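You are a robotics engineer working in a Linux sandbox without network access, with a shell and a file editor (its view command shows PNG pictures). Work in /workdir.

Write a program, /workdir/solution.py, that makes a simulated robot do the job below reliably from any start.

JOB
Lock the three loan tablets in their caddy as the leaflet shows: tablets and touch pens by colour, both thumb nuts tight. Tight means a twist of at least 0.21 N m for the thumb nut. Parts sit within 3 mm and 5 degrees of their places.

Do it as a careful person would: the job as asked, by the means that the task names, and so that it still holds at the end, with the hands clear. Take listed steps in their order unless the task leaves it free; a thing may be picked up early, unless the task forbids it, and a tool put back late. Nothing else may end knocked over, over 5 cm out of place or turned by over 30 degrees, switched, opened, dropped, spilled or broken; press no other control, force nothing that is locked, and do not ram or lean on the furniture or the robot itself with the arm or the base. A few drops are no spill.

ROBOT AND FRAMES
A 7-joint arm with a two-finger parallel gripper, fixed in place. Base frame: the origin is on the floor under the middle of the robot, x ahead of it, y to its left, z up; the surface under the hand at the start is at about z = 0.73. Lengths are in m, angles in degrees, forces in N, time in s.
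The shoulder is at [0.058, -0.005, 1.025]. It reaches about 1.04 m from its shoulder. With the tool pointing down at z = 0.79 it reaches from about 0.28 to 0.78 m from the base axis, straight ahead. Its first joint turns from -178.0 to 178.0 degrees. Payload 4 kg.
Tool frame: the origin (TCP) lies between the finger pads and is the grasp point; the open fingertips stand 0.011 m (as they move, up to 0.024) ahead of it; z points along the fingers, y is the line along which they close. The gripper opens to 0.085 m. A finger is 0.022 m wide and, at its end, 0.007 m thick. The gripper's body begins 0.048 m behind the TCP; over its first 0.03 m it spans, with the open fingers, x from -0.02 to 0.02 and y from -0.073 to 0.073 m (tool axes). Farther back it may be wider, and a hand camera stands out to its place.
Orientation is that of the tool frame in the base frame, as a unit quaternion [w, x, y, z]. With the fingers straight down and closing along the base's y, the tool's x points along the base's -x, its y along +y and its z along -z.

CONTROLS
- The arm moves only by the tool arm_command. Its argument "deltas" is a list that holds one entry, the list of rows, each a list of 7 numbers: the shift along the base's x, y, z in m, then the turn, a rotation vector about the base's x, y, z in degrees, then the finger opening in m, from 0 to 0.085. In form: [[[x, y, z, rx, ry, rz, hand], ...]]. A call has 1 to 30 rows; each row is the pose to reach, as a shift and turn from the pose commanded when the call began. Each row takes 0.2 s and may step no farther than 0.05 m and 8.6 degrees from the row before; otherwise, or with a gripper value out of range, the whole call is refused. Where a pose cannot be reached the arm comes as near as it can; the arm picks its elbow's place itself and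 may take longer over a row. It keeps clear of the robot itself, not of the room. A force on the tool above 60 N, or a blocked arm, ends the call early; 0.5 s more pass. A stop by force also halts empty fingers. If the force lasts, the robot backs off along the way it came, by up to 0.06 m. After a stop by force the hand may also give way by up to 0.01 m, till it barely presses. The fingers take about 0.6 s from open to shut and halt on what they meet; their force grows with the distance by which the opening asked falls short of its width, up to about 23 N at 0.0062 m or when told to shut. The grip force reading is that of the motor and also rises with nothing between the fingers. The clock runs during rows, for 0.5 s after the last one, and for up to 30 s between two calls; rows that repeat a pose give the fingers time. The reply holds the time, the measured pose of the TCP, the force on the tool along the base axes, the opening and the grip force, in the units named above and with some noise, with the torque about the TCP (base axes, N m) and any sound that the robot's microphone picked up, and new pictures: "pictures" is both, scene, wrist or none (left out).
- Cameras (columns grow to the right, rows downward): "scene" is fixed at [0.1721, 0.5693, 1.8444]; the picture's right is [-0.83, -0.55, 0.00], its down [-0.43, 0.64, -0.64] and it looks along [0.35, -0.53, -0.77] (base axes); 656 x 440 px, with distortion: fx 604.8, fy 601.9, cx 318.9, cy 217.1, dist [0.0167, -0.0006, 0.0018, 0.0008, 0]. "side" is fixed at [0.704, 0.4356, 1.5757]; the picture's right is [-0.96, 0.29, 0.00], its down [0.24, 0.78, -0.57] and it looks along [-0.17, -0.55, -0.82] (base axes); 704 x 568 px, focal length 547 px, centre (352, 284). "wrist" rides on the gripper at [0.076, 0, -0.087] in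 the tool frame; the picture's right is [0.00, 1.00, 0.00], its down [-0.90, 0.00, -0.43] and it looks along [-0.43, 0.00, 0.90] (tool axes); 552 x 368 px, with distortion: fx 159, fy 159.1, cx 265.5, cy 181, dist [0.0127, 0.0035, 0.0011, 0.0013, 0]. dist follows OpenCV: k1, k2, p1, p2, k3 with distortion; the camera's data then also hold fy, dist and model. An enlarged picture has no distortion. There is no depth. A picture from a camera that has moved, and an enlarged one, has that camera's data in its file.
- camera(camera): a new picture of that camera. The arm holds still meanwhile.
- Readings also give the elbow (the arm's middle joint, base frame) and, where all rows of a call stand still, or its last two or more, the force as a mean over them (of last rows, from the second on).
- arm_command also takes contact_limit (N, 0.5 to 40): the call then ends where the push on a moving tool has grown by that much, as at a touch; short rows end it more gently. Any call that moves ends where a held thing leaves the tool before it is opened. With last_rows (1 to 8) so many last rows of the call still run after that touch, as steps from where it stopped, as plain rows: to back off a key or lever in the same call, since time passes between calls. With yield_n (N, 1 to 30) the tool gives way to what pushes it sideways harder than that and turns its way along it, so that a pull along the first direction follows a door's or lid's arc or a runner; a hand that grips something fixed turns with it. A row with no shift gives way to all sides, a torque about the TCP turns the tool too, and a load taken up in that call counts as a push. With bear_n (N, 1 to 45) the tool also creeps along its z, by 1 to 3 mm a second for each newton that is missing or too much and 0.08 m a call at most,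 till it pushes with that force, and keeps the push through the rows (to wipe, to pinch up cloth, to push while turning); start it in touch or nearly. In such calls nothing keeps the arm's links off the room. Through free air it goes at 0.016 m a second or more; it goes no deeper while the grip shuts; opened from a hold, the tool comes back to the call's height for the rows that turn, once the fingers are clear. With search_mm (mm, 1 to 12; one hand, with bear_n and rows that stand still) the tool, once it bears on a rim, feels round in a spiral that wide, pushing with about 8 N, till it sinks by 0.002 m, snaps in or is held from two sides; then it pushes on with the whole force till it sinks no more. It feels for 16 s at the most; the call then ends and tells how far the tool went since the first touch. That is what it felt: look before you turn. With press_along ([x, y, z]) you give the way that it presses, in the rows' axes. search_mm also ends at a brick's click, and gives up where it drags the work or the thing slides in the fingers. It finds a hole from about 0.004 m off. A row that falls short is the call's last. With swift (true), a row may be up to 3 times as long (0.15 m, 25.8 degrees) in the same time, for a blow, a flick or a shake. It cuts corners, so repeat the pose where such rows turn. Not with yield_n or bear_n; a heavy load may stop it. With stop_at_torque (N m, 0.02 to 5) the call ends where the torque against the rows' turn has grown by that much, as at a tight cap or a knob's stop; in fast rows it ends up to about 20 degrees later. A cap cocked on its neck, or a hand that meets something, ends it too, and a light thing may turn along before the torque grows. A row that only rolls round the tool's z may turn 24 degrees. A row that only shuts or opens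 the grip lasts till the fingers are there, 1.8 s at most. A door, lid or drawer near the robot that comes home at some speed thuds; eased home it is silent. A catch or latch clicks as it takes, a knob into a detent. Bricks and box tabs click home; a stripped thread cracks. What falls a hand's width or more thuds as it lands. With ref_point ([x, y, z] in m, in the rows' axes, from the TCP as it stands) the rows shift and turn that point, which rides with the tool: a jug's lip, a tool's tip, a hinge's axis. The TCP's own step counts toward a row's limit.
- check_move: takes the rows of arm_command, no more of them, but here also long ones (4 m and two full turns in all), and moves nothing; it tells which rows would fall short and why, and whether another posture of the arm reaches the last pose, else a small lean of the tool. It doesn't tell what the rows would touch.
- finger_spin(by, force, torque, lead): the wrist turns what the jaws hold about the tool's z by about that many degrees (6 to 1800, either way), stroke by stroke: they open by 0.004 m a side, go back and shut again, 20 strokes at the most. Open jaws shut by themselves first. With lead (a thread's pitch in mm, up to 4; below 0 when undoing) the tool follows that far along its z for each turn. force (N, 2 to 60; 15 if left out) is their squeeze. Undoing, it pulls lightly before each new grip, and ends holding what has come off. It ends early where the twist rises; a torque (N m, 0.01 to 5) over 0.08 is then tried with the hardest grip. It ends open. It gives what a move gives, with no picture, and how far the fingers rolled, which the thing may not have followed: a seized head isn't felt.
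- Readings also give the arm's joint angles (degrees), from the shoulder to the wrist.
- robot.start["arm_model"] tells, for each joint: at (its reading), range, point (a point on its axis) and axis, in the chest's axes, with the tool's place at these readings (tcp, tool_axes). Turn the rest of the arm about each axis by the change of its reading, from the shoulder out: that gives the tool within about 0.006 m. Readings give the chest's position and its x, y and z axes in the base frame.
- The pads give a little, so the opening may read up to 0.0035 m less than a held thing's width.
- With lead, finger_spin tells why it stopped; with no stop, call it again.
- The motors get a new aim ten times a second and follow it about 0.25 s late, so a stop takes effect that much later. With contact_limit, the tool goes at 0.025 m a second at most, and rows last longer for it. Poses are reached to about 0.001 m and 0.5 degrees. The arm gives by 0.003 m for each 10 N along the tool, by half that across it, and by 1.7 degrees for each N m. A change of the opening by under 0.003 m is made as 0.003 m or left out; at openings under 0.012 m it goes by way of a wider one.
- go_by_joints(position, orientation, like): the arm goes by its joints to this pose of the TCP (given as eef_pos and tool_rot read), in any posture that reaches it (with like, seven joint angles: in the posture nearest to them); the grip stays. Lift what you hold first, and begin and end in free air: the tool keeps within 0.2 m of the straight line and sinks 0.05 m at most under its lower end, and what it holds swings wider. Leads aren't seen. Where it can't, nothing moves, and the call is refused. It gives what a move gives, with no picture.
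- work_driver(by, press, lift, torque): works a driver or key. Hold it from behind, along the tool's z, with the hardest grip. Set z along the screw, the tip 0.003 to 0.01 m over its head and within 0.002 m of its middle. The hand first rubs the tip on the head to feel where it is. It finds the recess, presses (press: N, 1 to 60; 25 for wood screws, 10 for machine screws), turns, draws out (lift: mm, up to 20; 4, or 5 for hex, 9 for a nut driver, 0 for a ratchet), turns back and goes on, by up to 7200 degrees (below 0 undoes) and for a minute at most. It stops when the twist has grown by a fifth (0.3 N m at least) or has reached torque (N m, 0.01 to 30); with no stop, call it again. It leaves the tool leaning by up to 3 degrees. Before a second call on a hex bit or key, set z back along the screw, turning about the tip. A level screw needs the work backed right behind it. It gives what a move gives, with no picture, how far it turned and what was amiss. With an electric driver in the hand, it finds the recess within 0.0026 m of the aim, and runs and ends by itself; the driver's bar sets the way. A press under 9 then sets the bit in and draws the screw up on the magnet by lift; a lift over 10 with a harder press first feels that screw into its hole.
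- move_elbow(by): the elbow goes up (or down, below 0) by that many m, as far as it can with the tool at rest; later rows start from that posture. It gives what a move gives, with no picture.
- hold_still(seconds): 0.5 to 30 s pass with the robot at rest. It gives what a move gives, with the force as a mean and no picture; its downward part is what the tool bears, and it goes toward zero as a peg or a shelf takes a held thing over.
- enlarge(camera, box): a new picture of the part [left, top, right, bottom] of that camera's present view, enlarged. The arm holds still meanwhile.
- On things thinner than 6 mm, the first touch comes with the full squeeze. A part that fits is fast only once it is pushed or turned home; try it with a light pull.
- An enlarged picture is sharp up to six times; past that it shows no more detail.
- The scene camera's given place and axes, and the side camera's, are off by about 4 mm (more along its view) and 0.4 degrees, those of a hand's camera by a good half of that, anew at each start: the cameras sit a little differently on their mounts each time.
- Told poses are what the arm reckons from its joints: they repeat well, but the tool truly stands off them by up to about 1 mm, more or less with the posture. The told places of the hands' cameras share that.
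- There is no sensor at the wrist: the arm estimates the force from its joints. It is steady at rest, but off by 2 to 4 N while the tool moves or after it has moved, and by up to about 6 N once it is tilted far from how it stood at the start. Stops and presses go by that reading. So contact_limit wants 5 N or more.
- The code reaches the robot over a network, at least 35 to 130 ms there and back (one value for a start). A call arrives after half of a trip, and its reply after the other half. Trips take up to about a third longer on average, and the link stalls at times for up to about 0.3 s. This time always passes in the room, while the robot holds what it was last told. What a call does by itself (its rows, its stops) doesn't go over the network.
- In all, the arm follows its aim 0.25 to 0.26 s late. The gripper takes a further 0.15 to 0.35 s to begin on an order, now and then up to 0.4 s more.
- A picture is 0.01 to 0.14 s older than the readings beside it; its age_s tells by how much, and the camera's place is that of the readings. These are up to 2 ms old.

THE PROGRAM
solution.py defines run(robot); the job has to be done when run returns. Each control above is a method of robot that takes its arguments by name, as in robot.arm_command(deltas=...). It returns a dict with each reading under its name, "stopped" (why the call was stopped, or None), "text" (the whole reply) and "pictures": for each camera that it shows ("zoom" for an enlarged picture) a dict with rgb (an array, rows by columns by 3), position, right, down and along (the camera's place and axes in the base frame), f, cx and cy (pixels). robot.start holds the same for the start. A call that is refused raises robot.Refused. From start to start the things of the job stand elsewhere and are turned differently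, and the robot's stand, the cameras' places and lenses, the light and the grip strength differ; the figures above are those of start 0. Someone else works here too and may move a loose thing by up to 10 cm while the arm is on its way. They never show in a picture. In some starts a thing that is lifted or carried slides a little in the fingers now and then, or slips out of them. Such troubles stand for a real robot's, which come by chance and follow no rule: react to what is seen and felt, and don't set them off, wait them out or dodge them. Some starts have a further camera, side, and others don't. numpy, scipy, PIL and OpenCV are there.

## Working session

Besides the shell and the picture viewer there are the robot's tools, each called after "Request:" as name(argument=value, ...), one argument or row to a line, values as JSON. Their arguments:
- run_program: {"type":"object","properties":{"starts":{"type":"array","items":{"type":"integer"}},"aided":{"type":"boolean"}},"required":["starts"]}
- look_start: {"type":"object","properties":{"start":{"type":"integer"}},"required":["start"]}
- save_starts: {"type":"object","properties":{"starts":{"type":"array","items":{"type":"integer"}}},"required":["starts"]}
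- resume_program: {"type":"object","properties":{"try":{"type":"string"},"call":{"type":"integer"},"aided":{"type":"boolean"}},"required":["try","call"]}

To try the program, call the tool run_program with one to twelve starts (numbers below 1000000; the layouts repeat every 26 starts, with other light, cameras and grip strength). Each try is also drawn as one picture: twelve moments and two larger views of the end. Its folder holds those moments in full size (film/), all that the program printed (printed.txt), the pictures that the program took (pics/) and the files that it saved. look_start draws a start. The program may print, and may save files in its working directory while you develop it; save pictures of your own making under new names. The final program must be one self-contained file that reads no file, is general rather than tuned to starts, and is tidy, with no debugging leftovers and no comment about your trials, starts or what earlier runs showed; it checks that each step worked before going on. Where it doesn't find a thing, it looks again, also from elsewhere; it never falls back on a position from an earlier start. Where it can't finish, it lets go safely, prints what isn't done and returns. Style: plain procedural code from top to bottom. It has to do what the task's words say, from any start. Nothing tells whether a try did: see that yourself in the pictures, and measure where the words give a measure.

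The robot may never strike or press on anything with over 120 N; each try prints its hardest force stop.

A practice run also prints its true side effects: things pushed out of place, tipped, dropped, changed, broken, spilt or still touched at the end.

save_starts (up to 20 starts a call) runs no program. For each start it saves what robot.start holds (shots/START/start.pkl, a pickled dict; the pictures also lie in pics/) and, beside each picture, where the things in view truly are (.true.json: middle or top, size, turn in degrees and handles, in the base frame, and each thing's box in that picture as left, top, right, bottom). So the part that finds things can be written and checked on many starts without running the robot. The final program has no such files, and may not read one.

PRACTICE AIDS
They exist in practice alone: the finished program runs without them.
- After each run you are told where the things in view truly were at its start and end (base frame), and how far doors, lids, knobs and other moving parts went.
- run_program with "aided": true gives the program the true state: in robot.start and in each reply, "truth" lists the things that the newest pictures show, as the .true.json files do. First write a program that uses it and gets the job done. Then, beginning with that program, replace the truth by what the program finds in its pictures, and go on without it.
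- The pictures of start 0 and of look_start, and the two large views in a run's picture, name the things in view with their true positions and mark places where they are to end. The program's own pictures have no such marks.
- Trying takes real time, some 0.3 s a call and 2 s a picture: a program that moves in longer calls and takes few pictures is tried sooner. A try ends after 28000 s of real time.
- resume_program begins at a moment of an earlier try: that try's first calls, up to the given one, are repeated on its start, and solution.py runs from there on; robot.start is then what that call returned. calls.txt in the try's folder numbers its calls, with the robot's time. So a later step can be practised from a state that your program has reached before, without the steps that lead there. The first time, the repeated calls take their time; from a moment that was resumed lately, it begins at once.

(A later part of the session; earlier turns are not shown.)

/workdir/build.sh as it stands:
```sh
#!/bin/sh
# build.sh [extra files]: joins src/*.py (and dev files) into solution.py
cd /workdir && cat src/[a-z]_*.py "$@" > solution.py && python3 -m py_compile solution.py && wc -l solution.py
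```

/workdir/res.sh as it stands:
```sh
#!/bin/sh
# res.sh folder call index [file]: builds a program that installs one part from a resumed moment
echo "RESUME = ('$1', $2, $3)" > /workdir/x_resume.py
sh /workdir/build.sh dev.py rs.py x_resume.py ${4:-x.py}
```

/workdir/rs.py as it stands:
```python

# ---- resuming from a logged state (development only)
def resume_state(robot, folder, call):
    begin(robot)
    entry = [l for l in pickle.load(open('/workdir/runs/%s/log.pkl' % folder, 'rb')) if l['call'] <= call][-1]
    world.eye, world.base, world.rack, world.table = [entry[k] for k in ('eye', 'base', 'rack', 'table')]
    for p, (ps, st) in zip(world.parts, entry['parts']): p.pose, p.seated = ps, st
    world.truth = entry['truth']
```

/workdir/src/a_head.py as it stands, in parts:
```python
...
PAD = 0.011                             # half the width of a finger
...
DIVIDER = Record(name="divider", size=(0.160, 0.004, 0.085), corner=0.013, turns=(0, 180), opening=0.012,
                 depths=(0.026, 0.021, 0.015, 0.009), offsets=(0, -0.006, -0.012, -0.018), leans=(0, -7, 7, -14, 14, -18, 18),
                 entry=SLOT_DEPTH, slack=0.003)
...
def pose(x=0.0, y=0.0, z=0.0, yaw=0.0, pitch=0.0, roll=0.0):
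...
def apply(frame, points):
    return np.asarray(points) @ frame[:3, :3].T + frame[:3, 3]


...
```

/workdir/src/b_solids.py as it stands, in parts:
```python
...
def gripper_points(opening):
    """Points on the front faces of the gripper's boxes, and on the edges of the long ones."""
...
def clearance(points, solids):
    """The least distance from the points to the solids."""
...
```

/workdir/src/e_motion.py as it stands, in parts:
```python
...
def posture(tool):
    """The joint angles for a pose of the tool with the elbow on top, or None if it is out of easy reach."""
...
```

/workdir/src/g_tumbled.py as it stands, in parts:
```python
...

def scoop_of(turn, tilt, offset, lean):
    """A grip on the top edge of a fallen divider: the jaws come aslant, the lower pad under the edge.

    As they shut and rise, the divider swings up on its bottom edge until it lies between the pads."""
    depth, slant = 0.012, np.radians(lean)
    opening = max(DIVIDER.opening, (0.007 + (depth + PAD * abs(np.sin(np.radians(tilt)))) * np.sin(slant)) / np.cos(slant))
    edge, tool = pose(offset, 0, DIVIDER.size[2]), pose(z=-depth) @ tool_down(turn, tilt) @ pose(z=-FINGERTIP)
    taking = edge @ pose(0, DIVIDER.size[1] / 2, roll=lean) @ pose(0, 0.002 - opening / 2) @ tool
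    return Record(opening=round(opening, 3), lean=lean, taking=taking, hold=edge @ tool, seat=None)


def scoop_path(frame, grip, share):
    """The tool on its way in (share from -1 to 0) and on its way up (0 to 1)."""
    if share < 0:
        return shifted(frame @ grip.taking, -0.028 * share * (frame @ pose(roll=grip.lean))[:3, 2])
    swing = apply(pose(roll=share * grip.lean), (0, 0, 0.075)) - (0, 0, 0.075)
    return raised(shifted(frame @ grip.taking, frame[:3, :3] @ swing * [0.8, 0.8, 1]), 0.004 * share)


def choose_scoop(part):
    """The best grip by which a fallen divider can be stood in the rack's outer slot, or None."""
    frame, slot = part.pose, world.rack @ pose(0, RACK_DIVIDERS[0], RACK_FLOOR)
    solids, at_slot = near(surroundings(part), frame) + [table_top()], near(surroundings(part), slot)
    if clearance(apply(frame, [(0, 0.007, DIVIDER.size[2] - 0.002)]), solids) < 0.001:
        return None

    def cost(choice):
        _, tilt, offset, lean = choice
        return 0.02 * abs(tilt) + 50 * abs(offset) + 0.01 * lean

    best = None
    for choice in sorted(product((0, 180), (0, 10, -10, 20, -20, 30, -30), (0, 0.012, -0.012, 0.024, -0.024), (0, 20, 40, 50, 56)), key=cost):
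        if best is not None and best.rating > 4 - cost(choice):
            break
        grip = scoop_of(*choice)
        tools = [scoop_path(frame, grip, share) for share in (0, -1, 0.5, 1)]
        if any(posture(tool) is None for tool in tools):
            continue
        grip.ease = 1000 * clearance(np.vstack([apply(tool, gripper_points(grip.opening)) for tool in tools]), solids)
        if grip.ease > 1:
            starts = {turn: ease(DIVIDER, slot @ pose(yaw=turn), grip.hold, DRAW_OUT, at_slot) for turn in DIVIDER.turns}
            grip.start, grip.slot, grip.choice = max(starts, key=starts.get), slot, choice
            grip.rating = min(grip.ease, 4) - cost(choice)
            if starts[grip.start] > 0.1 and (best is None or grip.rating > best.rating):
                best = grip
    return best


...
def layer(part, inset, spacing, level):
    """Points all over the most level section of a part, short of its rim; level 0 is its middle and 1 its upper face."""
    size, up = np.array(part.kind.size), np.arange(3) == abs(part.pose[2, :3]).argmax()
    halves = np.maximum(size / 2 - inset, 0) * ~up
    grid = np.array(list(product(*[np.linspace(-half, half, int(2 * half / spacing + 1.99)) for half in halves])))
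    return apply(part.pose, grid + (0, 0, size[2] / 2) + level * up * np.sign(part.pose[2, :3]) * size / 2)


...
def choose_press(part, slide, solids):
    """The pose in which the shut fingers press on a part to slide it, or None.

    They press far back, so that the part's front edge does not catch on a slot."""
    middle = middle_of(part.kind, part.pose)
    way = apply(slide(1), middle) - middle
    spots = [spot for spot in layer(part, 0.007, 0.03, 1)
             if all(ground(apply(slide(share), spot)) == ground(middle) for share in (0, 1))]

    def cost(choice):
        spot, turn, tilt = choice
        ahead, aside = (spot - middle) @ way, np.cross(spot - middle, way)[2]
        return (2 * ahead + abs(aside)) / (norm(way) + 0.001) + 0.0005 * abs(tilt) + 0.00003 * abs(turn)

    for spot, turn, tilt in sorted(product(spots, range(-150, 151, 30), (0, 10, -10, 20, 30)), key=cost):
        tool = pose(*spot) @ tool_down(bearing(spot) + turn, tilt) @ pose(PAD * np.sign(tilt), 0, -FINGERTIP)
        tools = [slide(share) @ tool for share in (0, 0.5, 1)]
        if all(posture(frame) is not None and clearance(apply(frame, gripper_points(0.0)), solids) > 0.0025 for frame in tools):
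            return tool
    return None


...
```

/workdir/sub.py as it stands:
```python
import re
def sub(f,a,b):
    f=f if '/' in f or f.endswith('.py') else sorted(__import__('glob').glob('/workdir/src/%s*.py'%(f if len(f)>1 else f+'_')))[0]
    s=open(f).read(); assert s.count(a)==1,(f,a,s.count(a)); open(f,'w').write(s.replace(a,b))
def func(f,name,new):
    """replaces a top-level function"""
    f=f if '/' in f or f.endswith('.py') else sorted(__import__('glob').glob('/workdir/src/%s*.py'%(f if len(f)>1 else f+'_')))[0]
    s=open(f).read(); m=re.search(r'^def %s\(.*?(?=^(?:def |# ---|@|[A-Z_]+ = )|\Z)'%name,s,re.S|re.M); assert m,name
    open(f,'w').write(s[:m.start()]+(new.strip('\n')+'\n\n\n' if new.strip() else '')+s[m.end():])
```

```bash
cd /workdir && export OMP_NUM_THREADS=1 OPENBLAS_NUM_THREADS=1; python3 - <<'E'
from sub import *
sub('g_tumbled','def scoop_of(turn, tilt, offset, lean):','def scoop_of(turn, tilt, depth, offset, lean):')
sub('g_tumbled','''    depth, slant = 0.012, np.radians(lean)
    opening = max(DIVIDER.opening, (0.007 + (depth + PAD * abs(np.sin(np.radians(tilt)))) * np.sin(slant)) / np.cos(slant))
''','''    slant, deepest = np.radians(lean), depth + PAD * abs(np.sin(np.radians(tilt)))
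    opening = max(DIVIDER.opening, (0.006 + deepest * np.sin(slant)) / np.cos(slant))
''')
sub('g_tumbled','pose(0, 0.002 - opening / 2)','pose(0, 0.0012 - opening / 2)')
sub('g_tumbled','lean=lean, taking','lean=lean, deepest=deepest, taking')
sub('g_tumbled','-0.028 * share *','-share * (grip.deepest + 0.006) *')
sub('g_tumbled','''        _, tilt, offset, lean = choice
        return 0.02 * abs(tilt) + 50 * abs(offset) + 0.01 * lean

    best = None
    for choice in sorted(product((0, 180), (0, 10, -10, 20, -20, 30, -30), (0, 0.012, -0.012, 0.024, -0.024), (0, 20, 40, 50, 56)), key=cost):
''','''        _, tilt, depth, offset, lean = choice
        return 0.02 * abs(tilt) + 250 * (0.013 - depth) + 50 * abs(offset) + 0.01 * lean

    slope = np.degrees(np.arcsin(frame[2, 2]))
    leans = [lean for lean in (0, 20, 40, 50, 58) if 30 < slope + lean < 110]
    best = None
    for choice in sorted(product((0, 180), range(-32, 33, 8), (0.013, 0.009), np.arange(-4, 5) * 0.006, leans), key=cost):
''')
sub('g_tumbled','''        if any(posture(tool) is None for tool in tools):
            continue
''','''        if any(posture(tool) is None for tool in tools) or clearance(apply(tools[0], gripper_points(grip.opening)[::5]), solids) < 0.001:
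            continue
''')
sub('g_tumbled','layer(part, 0.007, 0.03, 1)','layer(part, 0.007, 0.015, 1)')
sub('g_tumbled','(0, 10, -10, 20, 30))','(0, 10, -10, 20, -20, 30))')
E
time python3 tgeo.py
```

```text
bar slide to [129. -69.] turn -15 press [148.  51.] hd 21 tilt 29 5.8s

 0 D1 grip [180.0, -8.0, 0.013, -0.012, 50.0] ease 5.7 0.3s
 0 D2 slide to [  0. 129.] turn -0 press [ 2. 83.] hd -79 tilt 20 0.8s
 0 D3 slide to [  0. 134.] turn -0 press [ 2. 57.] hd -81 tilt 20 1.8s
 1 D1 grip [180.0, -8.0, 0.013, -0.012, 50.0] ease 5.7 0.4s
 1 D2 slide to [  0. 129.] turn -0 press [ 4. 83.] hd -70 tilt 20 1.1s
 1 D3 slide to [  0. 134.] turn -0 press [ 3. 58.] hd -72 tilt 20 2.3s
 2 D1 grip [0.0, 16.0, 0.009, -0.006, 58.0] ease 2.4 0.3s
 2 D2 slide to [-20. 144.] turn -0 press [73. 93.] hd 86 tilt 0 4.1s
 2 D3 slide to [ -0. 119.] turn -15 press [ 5. 59.] hd 117 tilt -20 3.5s
 3 D1 grip [0.0, 24.0, 0.013, -0.006, 50.0] ease 4.9 0.1s
 3 D2 slide to [  0. 129.] turn -0 press [ 0. 93.] hd 89 tilt 0 0.6s
 3 D3 slide to [  0. 134.] turn -0 press [ 5. 59.] hd 117 tilt -20 1.3s
 4 D1 grip [0.0, 24.0, 0.013, -0.006, 50.0] ease 4.9 0.1s
 4 D2 slide to [  0. 129.] turn -0 press [ 0. 93.] hd 89 tilt 0 0.6s
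 4 D3 slide to [  0. 134.] turn -0 press [ 5. 59.] hd 117 tilt -20 1.4s
 5 D1 grip [0.0, 24.0, 0.013, -0.006, 50.0] ease 4.9 0.1s
 5 D2 slide to [  0. 129.] turn -0 press [ 0. 93.] hd 83 tilt 0 0.6s
 5 D3 slide to [  0. 134.] turn -0 press [ 4. 58.] hd -69 tilt 20 1.4s
 6 D1 grip [0.0, 24.0, 0.013, -0.006, 50.0] ease 4.9 0.2s
 6 D2 slide to [  0. 129.] turn -0 press [ 0. 93.] hd 85 tilt 0 0.6s
 6 D3 slide to [  0. 134.] turn -0 press [ 4. 58.] hd 113 tilt -20 1.6s
 7 D1 grip [0.0, 24.0, 0.013, -0.006, 50.0] ease 4.9 0.1s
 7 D2 slide to [  0. 129.] turn -0 press [ 2. 83.] hd -77 tilt 20 0.7s
 7 D3 slide to [  0. 134.] turn -0 press [ 2. 58.] hd -79 tilt 20 1.5s
 8 D1 grip [0.0, 24.0, 0.013, -0.006, 50.0] ease 4.9 0.2s
 8 D2 slide to [  0. 129.] turn -0 press [ 3. 83.] hd -71 tilt 20 0.8s
 8 D3 slide to [  0. 134.] turn -0 press [ 3. 58.] hd -73 tilt 20 1.7s
 9 D1 grip [0.0, 24.0, 0.013, -0.006, 50.0] ease 4.9 0.1s
 9 D2 slide to [  0. 129.] turn 15 press [ 0. 93.] hd 83 tilt 0 0.5s
 9 D3 slide to [-20. 119.] turn 15 press [76. 58.] hd -71 tilt 20 5.1s
10 D1 grip [0.0, 24.0, 0.013, -0.006, 50.0] ease 4.9 0.2s
10 D2 slide to [  0. 129.] turn -0 press [ 2. 83.] hd -77 tilt 20 0.8s
10 D3 slide to [  0. 134.] turn -0 press [ 2. 58.] hd -79 tilt 20 1.6s
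11 D1 grip [0.0, 24.0, 0.013, -0.006, 50.0] ease 4.9 0.1s
11 D2 slide to [  0. 129.] turn -0 press [ 0. 93.] hd 89 tilt 0 0.6s
11 D3 slide to [  0. 134.] turn -0 press [ 5. 59.] hd 117 tilt -20 1.4s
12 D1 grip [0.0, 24.0, 0.013, -0.006, 50.0] ease 4.9 0.2s
12 D2 slide to [  0. 129.] turn -0 press [ 0. 93.] hd 85 tilt 0 0.6s
12 D3 slide to [  0. 134.] turn -0 press [ 4. 58.] hd 113 tilt -20 1.5s
13 D1 grip [180.0, -24.0, 0.009, -0.006, 58.0] ease 1.1 0.3s
13 D2 slide to [  0. 129.] turn 15 press [ 0. 93.] hd 87 tilt 0 2.6s
13 D3 slide to [  0. 119.] turn 15 press [ 4. 58.] hd 115 tilt -20 2.6s
14 D1 grip [180.0, -8.0, 0.013, -0.012, 50.0] ease 5.7 0.2s
14 D2 slide to [  0. 129.] turn -0 press [ 4. 83.] hd -69 tilt 20 0.8s
14 D3 slide to [  0. 134.] turn -0 press [ 3. 58.] hd -71 tilt 20 1.6s
15 D1 grip [180.0, -8.0, 0.013, -0.012, 50.0] ease 5.7 0.2s
15 D2 slide to [  0. 129.] turn -0 press [ 4. 83.] hd -70 tilt 20 0.9s
15 D3 slide to [  0. 134.] turn -0 press [ 3. 58.] hd -72 tilt 20 2.1s
16 D1 FAIL 1.5s
16 D2 slide to [-20. 129.] turn -0 press [73. 93.] hd 90 tilt 0 0.8s
16 D3 slide to [-20. 119.] turn -15 press [78. 59.] hd 118 tilt -20 4.0s
17 D1 grip [0.0, 24.0, 0.013, -0.006, 50.0] ease 4.9 0.1s
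17 D2 slide to [  0. 129.] turn -0 press [ 0. 93.] hd 83 tilt 0 0.6s
17 D3 slide to [  0. 134.] turn -0 press [ 4. 58.] hd -69 tilt 20 1.3s
18 D1 grip [180.0, -8.0, 0.013, -0.012, 50.0] ease 5.7 0.2s
18 D2 slide to [  0. 129.] turn 0 press [ 2. 83.] hd -79 tilt 20 0.8s
18 D3 slide to [  0. 134.] turn 0 press [ 2. 57.] hd -82 tilt 20 1.7s
19 D1 grip [0.0, 24.0, 0.013, -0.006, 50.0] ease 4.9 0.1s
19 D2 slide to [  0. 129.] turn -0 press [ 0. 93.] hd 83 tilt 0 0.5s
19 D3 slide to [  0. 134.] turn -0 press [ 4. 58.] hd -69 tilt 20 1.4s
20 D1 grip [0.0, 24.0, 0.013, -0.006, 50.0] ease 4.9 0.1s
20 D2 slide to [  0. 129.] turn -0 press [ 0. 93.] hd 83 tilt 0 0.5s
20 D3 slide to [  0. 134.] turn -0 press [ 4. 58.] hd -69 tilt 20 1.4s
21 D1 grip [0.0, 8.0, 0.009, -0.012, 58.0] ease 4.8 0.6s
21 D2 slide to [  0. 129.] turn -0 press [ 0. 93.] hd 85 tilt 0 0.6s
21 D3 slide to [  0. 134.] turn -0 press [ 4. 58.] hd 113 tilt -20 1.6s
22 D1 grip [180.0, -8.0, 0.013, -0.012, 50.0] ease 5.7 0.2s
22 D2 slide to [  0. 129.] turn -0 press [ 4. 83.] hd -70 tilt 20 0.9s
22 D3 slide to [  0. 134.] turn -0 press [ 3. 58.] hd -72 tilt 20 2.1s
23 D1 grip [0.0, 24.0, 0.013, -0.006, 50.0] ease 4.9 0.2s
23 D2 slide to [  0. 129.] turn -0 press [ 0. 93.] hd 85 tilt 0 0.6s
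23 D3 slide to [  0. 134.] turn -0 press [ 4. 58.] hd 113 tilt -20 1.6s
24 D1 grip [0.0, 16.0, 0.009, -0.006, 58.0] ease 1.1 0.5s
24 D2 slide to [-80. 129.] turn -15 press [ 73. 107.] hd 88 tilt 0 2.9s
24 D3 slide to [-40. 119.] turn -15 press [77. 59.] hd -65 tilt 29 5.7s
25 D1 grip [0.0, 24.0, 0.013, -0.006, 50.0] ease 4.9 0.2s
25 D2 slide to [  0. 129.] turn -0 press [ 3. 83.] hd -71 tilt 20 0.8s
25 D3 slide to [  0. 134.] turn -0 press [ 3. 58.] hd -73 tilt 20 1.7s
real	0m52.903s
user	1m32.340s
sys	0m0.202s
```

```bash
cd /workdir && sh res.sh 038_start11 106 3
```

```text
1937 solution.py
```

Request:
resume_program(
  try="038_start11",
  call=106,
  aided=true,
)

```text
start 11: the program ran to its end; ended at 544 s after 102 calls; force stops 0; side effects: none; picture: runs/047_start11/film.png
truly, at the start (base frame, m): caddy base middle [0.557, -0.118, 0.815], turned -97.0 degrees; loan tablet middle [0.605, 0.183, 0.803], turned -90.0 degrees; loan tablet middle [0.605, 0.215, 0.803], turned -90.0 degrees; loan tablet middle [0.605, 0.248, 0.803], turned -90.0 degrees; divider middle [0.605, 0.28, 0.776], turned -90.0 degrees; divider middle [0.605, 0.307, 0.776], turned -90.0 degrees; divider middle [0.605, 0.334, 0.776], turned -90.0 degrees; divider middle [0.605, 0.361, 0.776], turned -90.0 degrees; touch pen middle [0.63, 0.42, 0.789], turned -90.0 degrees; touch pen middle [0.67, 0.42, 0.789], turned -90.0 degrees; touch pen middle [0.71, 0.42, 0.789], turned -90.0 degrees; lock bar middle [0.537, 0.037, 0.736], turned 3.0 degrees; spacer sleeve middle [0.365, -0.049, 0.748], turned -28.0 degrees; spacer sleeve middle [0.441, 0.336, 0.748], turned -55.0 degrees; thumb nut middle [0.357, 0.034, 0.737], turned -124.0 degrees; thumb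 nut middle [0.673, 0.058, 0.737], turned 5.0 degrees
truly, at the end (base frame, m): caddy base middle [0.557, -0.118, 0.815], turned -97.0 degrees; loan tablet middle [0.605, 0.183, 0.803], turned -90.0 degrees; loan tablet middle [0.605, 0.215, 0.803], turned -90.0 degrees; loan tablet middle [0.605, 0.248, 0.803], turned -90.0 degrees; divider middle [0.573, -0.1, 0.778], turned -97.0 degrees; divider middle [0.568, -0.141, 0.779], turned -97.0 degrees; divider middle [0.578, -0.061, 0.778], turned -97.0 degrees; divider middle [0.563, -0.18, 0.778], turned -97.0 degrees; touch pen middle [0.63, 0.42, 0.789], turned -90.0 degrees; touch pen middle [0.67, 0.42, 0.789], turned -90.0 degrees; touch pen middle [0.71, 0.42, 0.789], turned -90.0 degrees; lock bar middle [0.537, 0.037, 0.736], turned 3.0 degrees; spacer sleeve middle [0.365, -0.049, 0.748], turned -28.0 degrees; spacer sleeve middle [0.441, 0.336, 0.748], turned -55.0 degrees; thumb nut middle [0.357, 0.034, 0.737], turned -124.0 degrees; thumb nut middle [0.673, 0.058, 0.737], turned 5.0 degrees
installed 102
```

```bash
cd /workdir && cut -c1-220 runs/047_start11/dev.txt
```

```text
   0.0 INSTALL divider None [ 0. 20.] call 1
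 267.9    v0 divider [ 0.   3.9  0.  -0.2] 0.08 TRUE [ -1.1  20.6 -17.3] tilt 90
 267.9    v0 divider [ 0.  -3.1  0.  -0.2] 0.09 TRUE [ -1.1  20.6 -17.3] tilt 90
 267.9    v0 divider [-0.  -5.3  0.   0.4] 0.36 TRUE [ -0.8  36.9 -17.3] tilt 90
 274.0    v1 base [ 0.  -0.3 -0.2  0. ] 0.91
 274.0    v2 divider [ 0.   3.6  0.  -0. ] 0.37 TRUE [-1.4 36.1 -1.3] tilt 0
 274.0    v2 divider [ 0.   3.3  0.  -0. ] 0.37 TRUE [-1.4 29.5 -1.3] tilt 0
 274.0    v2 divider [ 0.   3.1  0.  -0. ] 0.37 TRUE [ -0.9 -37.   -0.3] tilt 2
 291.6    v3 spot stray [([0, 89, 28], 0.68), ([0, 89, 28], 0.67), ([0, 89, 28], 0.67)] cpu 13.2
 317.3    v7 stray divider [-0.5 88.7 29.4] axis [-0.3 57.3  0.7] 0.88 0.78 TRUE [-0.2  0.3  0.4] tilt 90
 321.4    v11 spot sleeve [(0.79, [441, 336]), (0.4, [393, 424]), (0.36, [415, 447]), (0.33, [758, 179])]
 326.6    v12 sleeve [ 0.  -0.6  0.   0. ] 1.00 TRUE [-0.9  0.1 -0.8] tilt 0
 326.6    v11 spot sleeve [(0.4, [393, 424]), (0.36, [415, 447]), (0.33, [758, 179]), (0.32, [603, 494])]
 333.2    v13 spot sleeve [(0.44, [393, 424]), (0.42, [757, 254]), (0.35, [461, 725]), (0.35, [339, 683])]
 340.1    v14 spot sleeve [(0.36, [619, 385]), (0.31, [531, -320]), (0.28, [562, -248]), (0.3, [455, 428])]
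 350.3    v15 spot sleeve [(0.33, [464, 337]), (0.32, [401, 424]), (0.3, [474, 636]), (0.3, [501, 752])]
 363.2    v16 spot sleeve [(0.35, [489, -296]), (0.32, [589, -327]), (0.31, [756, -265]), (0.3, [550, -274])]
 369.5    v17 spot sleeve [(0.79, [365, -48]), (0.31, [185, 189]), (0.29, [396, 402]), (0.29, [551, -249])]
 375.1    v18 sleeve [ 0.2 -1.3  0.   0. ] 0.78 TRUE [-1.   0.5 -0.8] tilt 0
 375.1    v17 spot lock bar [(0.97, [536, 37]), (0.97, [536, 37]), (0.17, [560, 38]), (0.15, [577, 39])]
 379.7    v19 lock bar [ 1.3 -0.   0.  -0.1] 0.94 TRUE [-0.4 -0.1 -0.8] tilt 0
 379.7    v17 spot thumb nut [(0.88, [357, 34]), (1.0, [672, 58]), (0.0, [768, 52]), (0.0, [746, 52])]
 383.2    v20 thumb nut [ 0.1 -0.7  0.   0. ] 1.00 TRUE [-0.3  0.2 -0.8] tilt 0
 383.2    v17 spot thumb nut [(1.0, [672, 58]), (0.0, [768, 52]), (0.0, [746, 52])]
 383.2    v16 spot thumb nut [(1.0, [673, 56])]
 388.1    v21 thumb nut [0.3 1.9 0.  0. ] 1.00 TRUE [-0.5  0.  -0.8] tilt 0
 388.1   PRESS (array([ 0.8, 65.2, 56.8]), 118, np.float64(-20.0)) to [ -0.7 133.7  29.4] 0
 412.1   SLID TO [  1.8 131.6  30.6] cpu 1.2
 428.9    v22 stray divider [ -0.9 132.3  29.5] axis [-0.5 57.3 -0.8] 0.81 0.81 TRUE [-0.9  0.3 -0.2] tilt 90
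 428.9   SCOOP (0, 32, 0.013, np.float64(0.0), 50) 0.032 0 ease 4.5
 457.2   PUT BACK
 459.8       SLID #69 divider ['travel', 'move', 'move'] z 992 TRUE [-1.6  0.5  0.9] tilt 41 [-0.8, 0.4, -0.8] 0.004
 471.2    lowered, left -0.4 [-0.2 -0.1] F [-0.9, 0.7, 0.4] call 73
 477.8    wiggled, left 0.1 True [-0.8, 1.0, 0.3]
 481.0    lowered, left -0.2 [ 0.2 -0.3] F [-0.7, 1.2, 0.8] call 75
 488.9    v26 divider [-0.5 -0.7  0.  -0.1] 1.00 TRUE [-1.3  0.1 -1.3] tilt 0
 488.9   grip (16, 0.026, -0.006, 0) 0 0 ease 3.9
 493.3    v27 divider [-0.   0.   0.   0.1] 1.00 TRUE [-1.3  0.  -1.3] tilt 0
 500.3   taken gap 0.004 hold [-0.  0. -0.] F 23.4 call 86
 517.4       SLID #90 divider ['travel', 'move', 'move'] z 859 TRUE [-1.3  0.2 -1.4] tilt 0 [-0.9, 1.0, -0.5] 0.004
 517.4    v28 base [ 0.3 -0.2  0.9 -0. ] 0.86
 517.4    held TRUE [-1.3  0.2 -1.4] tilt 0 q [-5.7, 30.7, 9.1, 106.6, -13.6, 27.6, 16.7]
 522.3    lowered, left 0.3 [ 0.6 -0.2] F [-1.2, 1.0, -0.2] call 93
 528.9    wiggled, left 0.2 True [0.2, 1.3, 0.1]
 536.0    lowered, left 0.6 [ 0.2 -0.1] F [0.4, 2.0, 0.2] call 96
 536.0   slot_in None left 0.6
 536.0    before release TRUE [-0.4 -0.3 -0.3] tilt 0
 541.8    after release TRUE [-1.6  0.6 -1.3] tilt 0
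 543.5    v29 base [-0.1 -0.1 -0.2  0. ] 0.93
 543.5    v30 divider [ 0.2  0.1  0.  -0. ] 1.00 TRUE [-1.7  0.6 -1.3] tilt 0
 543.5 PRINT installed 102
 543.5 END
```

```bash
cd /workdir && ls && wc -l src/*.py && cat res.sh build.sh x.py rs.py
```

```text
__pycache__
build.sh
col.py
dev.py
e1.py
e2.py
e3.py
ed1.py
ev.sh
geo1.py
geo2.py
geo3.py
geo4.py
lay.py
lg.sh
lib0.py
lv.py
mk.sh
off.py
p.py
pics
res.sh
rs.py
runs
shots
solution.py
src
src_024
src_0705
src_0830
start0
stn.py
stn2.py
stn_boxes.txt
stop1.py
stop2.py
sub.py
t1.py
t10.py
t11.py
t13.py
t2.py
t24.py
t3.py
t4.py
t5.py
t6.py
t7.py
t8.py
t9.py
tb.py
tbar.py
te.py
tend.py
tgeo.py
tile.py
tl.py
tplan.py
track.py
tri.py
ts.py
tseat.py
tseat2.py
tstray.py
x.py
x005.npy
x009.npy
x_edges.py
x_resume.py
x_scoop.py
xdrop.py
  144 src/a_head.py
   92 src/b_solids.py
  230 src/c_vision.py
   87 src/d_models.py
  165 src/e_motion.py
  239 src/f_find.py
  204 src/f_stray.py
  339 src/g_steps.py
  136 src/g_tumbled.py
  158 src/h_run.py
 1794 total
#!/bin/sh
# res.sh folder call index [file]: builds a program that installs one part from a resumed moment
echo "RESUME = ('$1', $2, $3)" > /workdir/x_resume.py
sh /workdir/build.sh dev.py rs.py x_resume.py ${4:-x.py}
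#!/bin/sh
# build.sh [extra files]: joins src/*.py (and dev files) into solution.py
cd /workdir && cat src/[a-z]_*.py "$@" > solution.py && python3 -m py_compile solution.py && wc -l solution.py
def _run(robot):
    folder, call, index = RESUME
    resume_state(robot, folder, call)
    part = world.parts[index]
    if part.pose is None:
        part.pose = [l['parts'][index][0] for l in pickle.load(open('/workdir/runs/%s/log.pkl' % folder, 'rb')) if l['parts'][index][0] is not None and l['call'] <= call][-1]
    part.fell = world.tool[:3, 3]
    install(part)
    print('installed', robot.n)

# ---- resuming from a logged state (development only)
def resume_state(robot, folder, call):
    begin(robot)
    entry = [l for l in pickle.load(open('/workdir/runs/%s/log.pkl' % folder, 'rb')) if l['call'] <= call][-1]
    world.eye, world.base, world.rack, world.table = [entry[k] for k in ('eye', 'base', 'rack', 'table')]
    for p, (ps, st) in zip(world.parts, entry['parts']): p.pose, p.seated = ps, st
    world.truth = entry['truth']
```

```bash
cd /workdir && cat src/a_head.py src/b_solids.py src/d_models.py
```

```text
"""Locks the three loan tablets in their caddy, in the leaflet's order.

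Dividers, tablets, touch pens, sleeves, lock bar, thumb nuts: each part is found with the hand
camera, gripped in a way that keeps the hand clear of its neighbours, lowered into its place by
feel and checked in a picture.  Lengths are in metres, angles in degrees, poses are 4 x 4 matrices.
"""
from contextlib import suppress
from functools import lru_cache
from itertools import chain, product
from types import SimpleNamespace as Record

import cv2
import numpy as np
from numpy.linalg import inv, norm
from scipy.optimize import least_squares
from scipy.spatial.transform import Rotation

# The robot.
SHOULDER = np.array([0.06, 0.0, 1.025])
UPPER_ARM, FOREARM, HAND = 0.4208, 0.3143, 0.3095
FINGERTIP = 0.0232                      # how far the nearly shut fingers end ahead of the TCP
PAD = 0.011                             # half the width of a finger
WIDE = 0.085
# A finger's outline: distance back from its tip, thickness, half width.
FINGER = np.array([[0.000, 0.007, 0.011], [0.010, 0.008, 0.011], [0.013, 0.013, 0.012],
                   [0.034, 0.015, 0.0135], [0.039, 0.023, 0.0195], [0.050, 0.031, 0.0195],
                   [0.088, 0.061, 0.0195], [0.104, 0.061, 0.0195]])

# The table and the caddy.  The caddy's frame lies in the middle of its slots, on its top face,
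# with x along the slots, away from the pen holes.
TABLE = 0.730
BASE_HEIGHT = 0.026
SLOT_DEPTH = 0.020
COLOUR_ROWS = {"pink": 0.04, "teal": 0.0, "yellow": -0.04}
DIVIDER_ROWS = (-0.06, 0.06, -0.02, 0.02)
PEN_HOLES = -0.128
POST_ROWS = (-0.088, 0.088)
POST_SHOULDER, POST_TOP = 0.084, 0.143
PITCH, THREAD = 0.00125, 0.007          # a nut goes down this far in one turn, and in all
TIGHT = 0.28                            # the twist (N m) that a nut is to bear: 0.21 and a margin
CLEAR = TABLE + BASE_HEIGHT + POST_TOP + 0.022      # whatever is above this height passes over everything

# The rack.  Its frame lies on the table under the middle tablet, with y towards the dividers.
RACK_FLOOR, RACK_TOP = 0.004, 0.0273
RACK_NEAR, RACK_LEFT = -0.1165, 0.1565    # its end towards the robot and its side towards the pens
KIT_RADIUS = 0.55                       # what lies farther from the rack belongs to other kits
DRAW_OUT = 0.035                        # a part that has risen this far is out of its slot
RACK_TABLETS = (0.0325, 0.0, -0.0325)
RACK_DIVIDERS = (0.1457, 0.1187, 0.0917, 0.0647)
RACK_PENS = ((0.025, 0.2045), (0.065, 0.2045), (0.105, 0.2045))

# The parts.  A part's frame lies in the middle of its underside.  Each kind has its size, the turns
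# at which it can be gripped, the finger opening to take it with, how deep and how far off its middle
# it may be gripped (best first), how far it goes down after meeting its slot or post, and how much of
# that way may be left when it stops, as it may have slid down in the fingers.
ANY_TURN = tuple(range(0, 360, 15))
DIVIDER = Record(name="divider", size=(0.160, 0.004, 0.085), corner=0.013, turns=(0, 180), opening=0.012,
                 depths=(0.026, 0.021, 0.015, 0.009), offsets=(0, -0.006, -0.012, -0.018), leans=(0, -7, 7, -14, 14, -18, 18),
                 entry=SLOT_DEPTH, slack=0.003)
TABLET = Record(name="tablet", size=(0.213, 0.007, 0.138), corner=0.008, turns=(0, 180), opening=0.016,
                depths=(0.030, 0.024, 0.018), offsets=(0,), leans=(0,), entry=SLOT_DEPTH, slack=0.003)
PEN = Record(name="touch pen", size=(0.009, 0.009, 0.110), turns=ANY_TURN, opening=0.017,
             depths=(0.028, 0.020, 0.014, 0.010), offsets=(0, -0.004), leans=(0,), entry=SLOT_DEPTH, slack=0.015)
SLEEVE = Record(name="sleeve", size=(0.018, 0.018, 0.036), turns=ANY_TURN, opening=0.028,
                depths=(0.022, 0.015, 0.010), offsets=(0, -0.004, -0.008), leans=(0,), entry=0.059, slack=0.018)
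BAR = Record(name="lock bar", size=(0.204, 0.024, 0.012), turns=(0, 180), opening=0.034,
             depths=(0.0095,), offsets=(0, -0.01, 0.01, -0.02, 0.02, -0.03, 0.03), leans=(0, -4, 4, -8, 8),
             entry=0.023, slack=0.003)
NUT = Record(name="thumb nut", size=(0.030, 0.030, 0.014), turns=ANY_TURN, opening=0.040,
             depths=(0.0115,), offsets=(0,), leans=(0,), entry=0.011, slack=0.0015)
PLATES = (DIVIDER, TABLET)
PEN_TIP = 0.0135                        # the length of a pen's dark cone

# Weights on the logarithms of red, green and blue whose sum is higher inside an edge than outside it.
# Those of the colours add up to nought, so that shadows make no edge.
TONES = {"dark": (-0.33, -0.34, -0.33), "light": (0.33, 0.34, 0.33), "pink": (0.5, -1.0, 0.5),
         "teal": (-1.0, 0.6, 0.4), "yellow": (0.3, 0.7, -1.0), "red": (1.0, -0.7, -0.3),
         "wood": (1.0, 0.0, -1.0), "grey": (-1.0, 0.0, 1.0),
         "pale": (-0.8, 0.2, 1.2)}

# What the program knows about the robot and the room; run() fills it.
world = Record()


class Setback(Exception):
    """A step did not work out; the message says what was seen or felt."""


# ------------------------------------------------------------------------------------------- poses

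def pose(x=0.0, y=0.0, z=0.0, yaw=0.0, pitch=0.0, roll=0.0):
    angles = np.radians([yaw, pitch, roll])
    (sy, sp, sr), (cy, cp, cr) = np.sin(angles).tolist(), np.cos(angles).tolist()
    return np.array([[cy * cp, cy * sp * sr - sy * cr, cy * sp * cr + sy * sr, x],
                     [sy * cp, sy * sp * sr + cy * cr, sy * sp * cr - cy * sr, y],
                     [-sp, cp * sr, cp * cr, z],
                     [0, 0, 0, 1]])


def apply(frame, points):
    return np.asarray(points) @ frame[:3, :3].T + frame[:3, 3]


def shifted(frame, shift):
    moved = frame.copy()
    moved[:3, 3] += shift
    return moved


def raised(frame, height):
    return shifted(frame, [0, 0, height])


def wrap(angle):
    return (angle + 180) % 360 - 180


def heading(frame):
    """The turn of a frame about the vertical; for the tool, the side on which its camera is."""
    side = frame[:2, 1] * np.sign(frame[2, 2])
    return np.degrees(np.arctan2(-side[0], side[1]))


def upright(frame):
    return frame[2, 2] > np.cos(np.radians(4))


def bearing(point):
    return np.degrees(np.arctan2(point[1] - SHOULDER[1], point[0] - SHOULDER[0]))


def radius(point):
    return norm(point[:2] - SHOULDER[:2])


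def direction(angle):
    return np.array([np.cos(np.radians(angle)), np.sin(np.radians(angle)), 0.0])


def tool_down(yaw, tilt=0.0, lean=0.0):
    """The tool pointing down, tilted to point towards its camera's side and leaned across its jaws."""
    return pose(yaw=yaw, roll=lean) @ pose(pitch=-tilt, roll=180)


# ------------------------------------------------------------------------------------------ solids
# A solid is (frame, low corners, high corners): one or more boxes in one frame.

def gripper_boxes(opening, with_camera=True):
    """The gripper in the tool's frame, its fingers cut into slices."""
    tip = FINGERTIP - 1.7 * opening ** 2
    boxes = [(-0.02, -0.043, -0.08, 0.02, 0.043, -0.062), (-0.038, -0.045, -0.2, 0.038, 0.045, -0.08)]
    if with_camera:
        boxes.append((0.03, -0.03, -0.13, 0.1, 0.03, -0.075))
    for back in np.arange(0, FINGER[-1, 0], 0.004):
        thickness, half = (np.interp(back, FINGER[:, 0], FINGER[:, column]) for column in (1, 2))
        inner = opening / 2 * np.interp(back, (0.05, 0.09), (1, 0.3))
        boxes += [(-half, inner, tip - back - 0.004, half, inner + thickness, tip - back),
                  (-half, -inner - thickness, tip - back - 0.004, half, -inner, tip - back)]
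    return np.array(boxes)[:, :3], np.array(boxes)[:, 3:]


@lru_cache
def gripper_points(opening):
    """Points on the front faces of the gripper's boxes, and on the edges of the long ones."""
    points = []
    for low, high in zip(*gripper_boxes(opening)):
        xs, ys, zs = (np.linspace(end, start, int((end - start) / 0.008 + 1.9)) for start, end in zip(low, high))
        points += [*product(xs, ys, zs[:1]), *product(xs[[0, -1]], ys[[0, -1]], zs[1:-1])]
    return np.array(points)


def block(frame, size):
    return frame, np.array(size) * [-0.5, -0.5, 0], np.array(size) * [0.5, 0.5, 1]


def corners(frame, size):
    return apply(frame, np.array(list(product((-0.5, 0.5), (-0.5, 0.5), (0, 1)))) * size)


def middle_of(kind, frame):
    return apply(frame, (0, 0, kind.size[2] / 2))


def furniture():
    """The rack, the pen holder, the shelf behind them and the two leaning leaflets."""
    if world.rack is None:
        return []
    return [(world.rack, [RACK_NEAR, -0.05, 0], [-RACK_NEAR, RACK_LEFT, RACK_TOP]),
            (world.rack, [0.005, 0.19, 0], [0.125, 0.22, 0.03]),
            (world.rack, [0.175, -1, 0], [0.45, 0.09, 0.08]),
            (world.rack @ pose(0.18, 0, 0.08, pitch=25), [0, -1, 0], [0.15, 0.045, 0.36]),
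            (world.rack @ pose(pitch=25), [0, 0.285, 0], [0.2, 0.7, 0.36])]


def caddy(base):
    """The base with its posts."""
    solids = [block(base @ pose(-0.014, 0, -BASE_HEIGHT), (0.264, 0.208, BASE_HEIGHT))]
    for row in POST_ROWS:
        solids += [block(base @ pose(0, row), (0.015, 0.015, POST_SHOULDER)), block(base @ pose(0, row), (0.008, 0.008, POST_TOP))]
    return solids


def place_of(part):
    return world.base @ part.seat if part.seated else part.pose


def surroundings(but=None):
    """Everything known to stand in the room, except one part."""
    known = [part for part in world.parts if part is not but and part is not world.held and place_of(part) is not None]
    return furniture() + ([] if world.base is None else caddy(world.base)) + [block(place_of(part), part.kind.size) for part in known]


def blockers(view, but=None):
    """Everything that may hide something from the hand camera."""
    held = [] if world.held is None else [block(view.tool @ inv(world.hold), world.held.kind.size)]
    return [*surroundings(but), *held, (view.tool, *gripper_boxes(world.gap, with_camera=False))]


def clearance(points, solids):
    """The least distance from the points to the solids."""
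    least = np.inf
    for frame, low, high in solids:
        local = frame[:3, :3].T @ (points - frame[:3, 3]).T
        outside = np.maximum(np.maximum(np.array(low)[:, None] - local, local - np.array(high)[:, None]), 0)
        least = min(least, (outside * outside).sum(0).min())
    return np.sqrt(least)


def ground(point):
    """The height of what is under a point: the rack, the caddy's base or the table."""
    for solid, height in ((furniture()[0], RACK_TOP), (caddy(world.base)[0], BASE_HEIGHT)):
        if clearance(np.array([[*point[:2], world.table + 0.01]]), [solid]) == 0:
            return world.table + height
    return world.table


# ----------------------------------------------------------------------------- what things look like

BASE_PATCHES = [((colour,), (PEN_HOLES, row, BASE_HEIGHT), 0.024, 0.024) for colour, row in COLOUR_ROWS.items()]
RACK_PATCHES = [(tuple(COLOUR_ROWS), (0, row, RACK_FLOOR + TABLET.size[2]), *TABLET.size[:2]) for row in RACK_TABLETS]
LOOSE_PATCHES = {SLEEVE.name: [(("dark",), (0, 0, SLEEVE.size[2]), 0.016, 0.016)],
                 BAR.name: [(("red",), (0, 0, BAR.size[2]), *BAR.size[:2])],
                 NUT.name: [(("yellow",), (0, 0, NUT.size[2]), 0.028, 0.028)]}


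def base_outline():
    """The base's rim, its coloured rings and those of its slots and holes that are still empty."""
    outlines = [strip(-0.014, 0, 0, 0.264, 0.208, "grey")]
    outlines += [circle(PEN_HOLES, row, 0, 0.024, colour) for colour, row in COLOUR_ROWS.items()]
    for part in world.parts:
        x, y = part.seat[:2, 3]
        if part.kind is PEN and not part.seated:
            outlines.append(circle(x, y, 0, 0.010, "dark"))
        elif part.kind in PLATES and not part.seated:
            play = 0.0007 if part.kind is DIVIDER else 0.0016
            outlines.append(strip(x, y, 0, part.kind.size[0] + play, part.kind.size[1] + play, "dark"))
    return np.vstack(outlines)


def plate_end(kind, tone, camera, end):
    """The line at which a rounded end of an upright plate turns out of sight, and the slant of the view there."""
    (length, width, height), corner = kind.size, kind.corner
    aside, above = length / 2 - corner - end * camera[0], camera[2] - height + corner
    slant = np.arctan2(aside, above) + np.arcsin(corner / np.hypot(aside, above))
    x, z = end * (length / 2 - corner + corner * np.cos(slant)), height - corner + corner * np.sin(slant)
    return line((x, -0.3 * end * width, z), (x, 0.3 * end * width, z), tone, width / 20), slant


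def plate_outline(kind, tone, camera):
    """The top edge of an upright plate.  A divider's rounded ends count too; a tablet's are too shiny."""
    length, width, height = kind.size
    top = strip(0, 0, height, length - 2 * DIVIDER.corner, width, tone)
    ends = [plate_end(kind, tone, camera, end) for end in (-1, 1) if kind is DIVIDER]
    return np.vstack([top[abs(top[:, 3]) > 0.5], *(edge for edge, slant in ends if slant > -0.02)])


def sleeve_flanks(camera):
    """The sides and the near half of the foot of a sleeve that is seen from aside."""
    width, _, height = SLEEVE.size
    foot = circle(0, 0, 0, width, "dark")
    facing = ((camera - foot[:, :3]) * foot[:, 6:9]).sum(1) > 0
    flanks = foot[facing != np.roll(facing, 1)]
    flanks[:, 3:6] = 0, 0, 1
    count = int(np.ceil(norm(camera[:2]) / (camera[2] - height) * height / 0.0015))
    return [foot[facing], *(placed(pose(z=level), flanks) for level in np.linspace(0, height, min(count, 16) + 2)[1:-1])]


def part_outline(kind, colour, camera, on_post=False):
    """The edges of a part that stand out, for a camera at this place in the part's frame."""
    length, width, height = kind.size
    if kind in PLATES:
        return plate_outline(kind, colour or "light", camera)
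    if kind is PEN:
        rim, more = circle(0, 0, height - 0.0008, width, colour), []
    elif kind is SLEEVE:
        rim, more = circle(0, 0, height, width, "dark"), [circle(0, 0, height, 0.0087, "dark")[::2], *sleeve_flanks(camera)]
    elif kind is NUT:
        rim, more = circle(0, 0, height, 0.0295, "yellow"), [circle(0, 0, height, 0.0085, "dark")]
    else:
        rim, more = strip(0, 0, height, length, width, "red"), [circle(row, 0, height, 0.009, "dark") for row in POST_ROWS]
    sight = camera - rim[:, :3]
    return np.vstack([rim[(sight * rim[:, 6:9]).sum(1) < 0.02 * sight[:, 2]], *([] if on_post else more)])


def rack_outline(camera):
    """The rack's rim and the top edges of the dividers in it."""
    frames = [pose(0, row, RACK_FLOOR) for row in RACK_DIVIDERS]
    tops = [placed(frame, part_outline(DIVIDER, None, apply(inv(frame), camera))) for frame in frames]
    return np.vstack([strip(0, (RACK_LEFT - 0.05) / 2, RACK_TOP, -2 * RACK_NEAR, RACK_LEFT + 0.05, "wood"), *tops])


def finger_outline():
    """The grey flanks of the shut fingers and the dark seam between them, in the tool's frame."""
    rear, tip, inner, outer = -0.0139, 0.0207, 0.0008, 0.00565
    lines = [line((tip, -0.0005, 0), (tip, 0.0005, 0), "dark", 0.00016)]
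    for side in (-1, 1):
        for start, end, spacing in (((rear + 0.001, inner), (tip - 0.002, inner), 0.002),
                                    ((rear + 0.02, outer), (rear + 0.001, outer), 0.002),
                                    ((rear, 0.005), (rear, 0.0015), 0.0006)):
            lines.append(line(*[(x, side * y, 0) for x, y in (start, end)[::side]], "light", spacing))
    return placed(pose(PAD, pitch=-90), np.vstack(lines))
```

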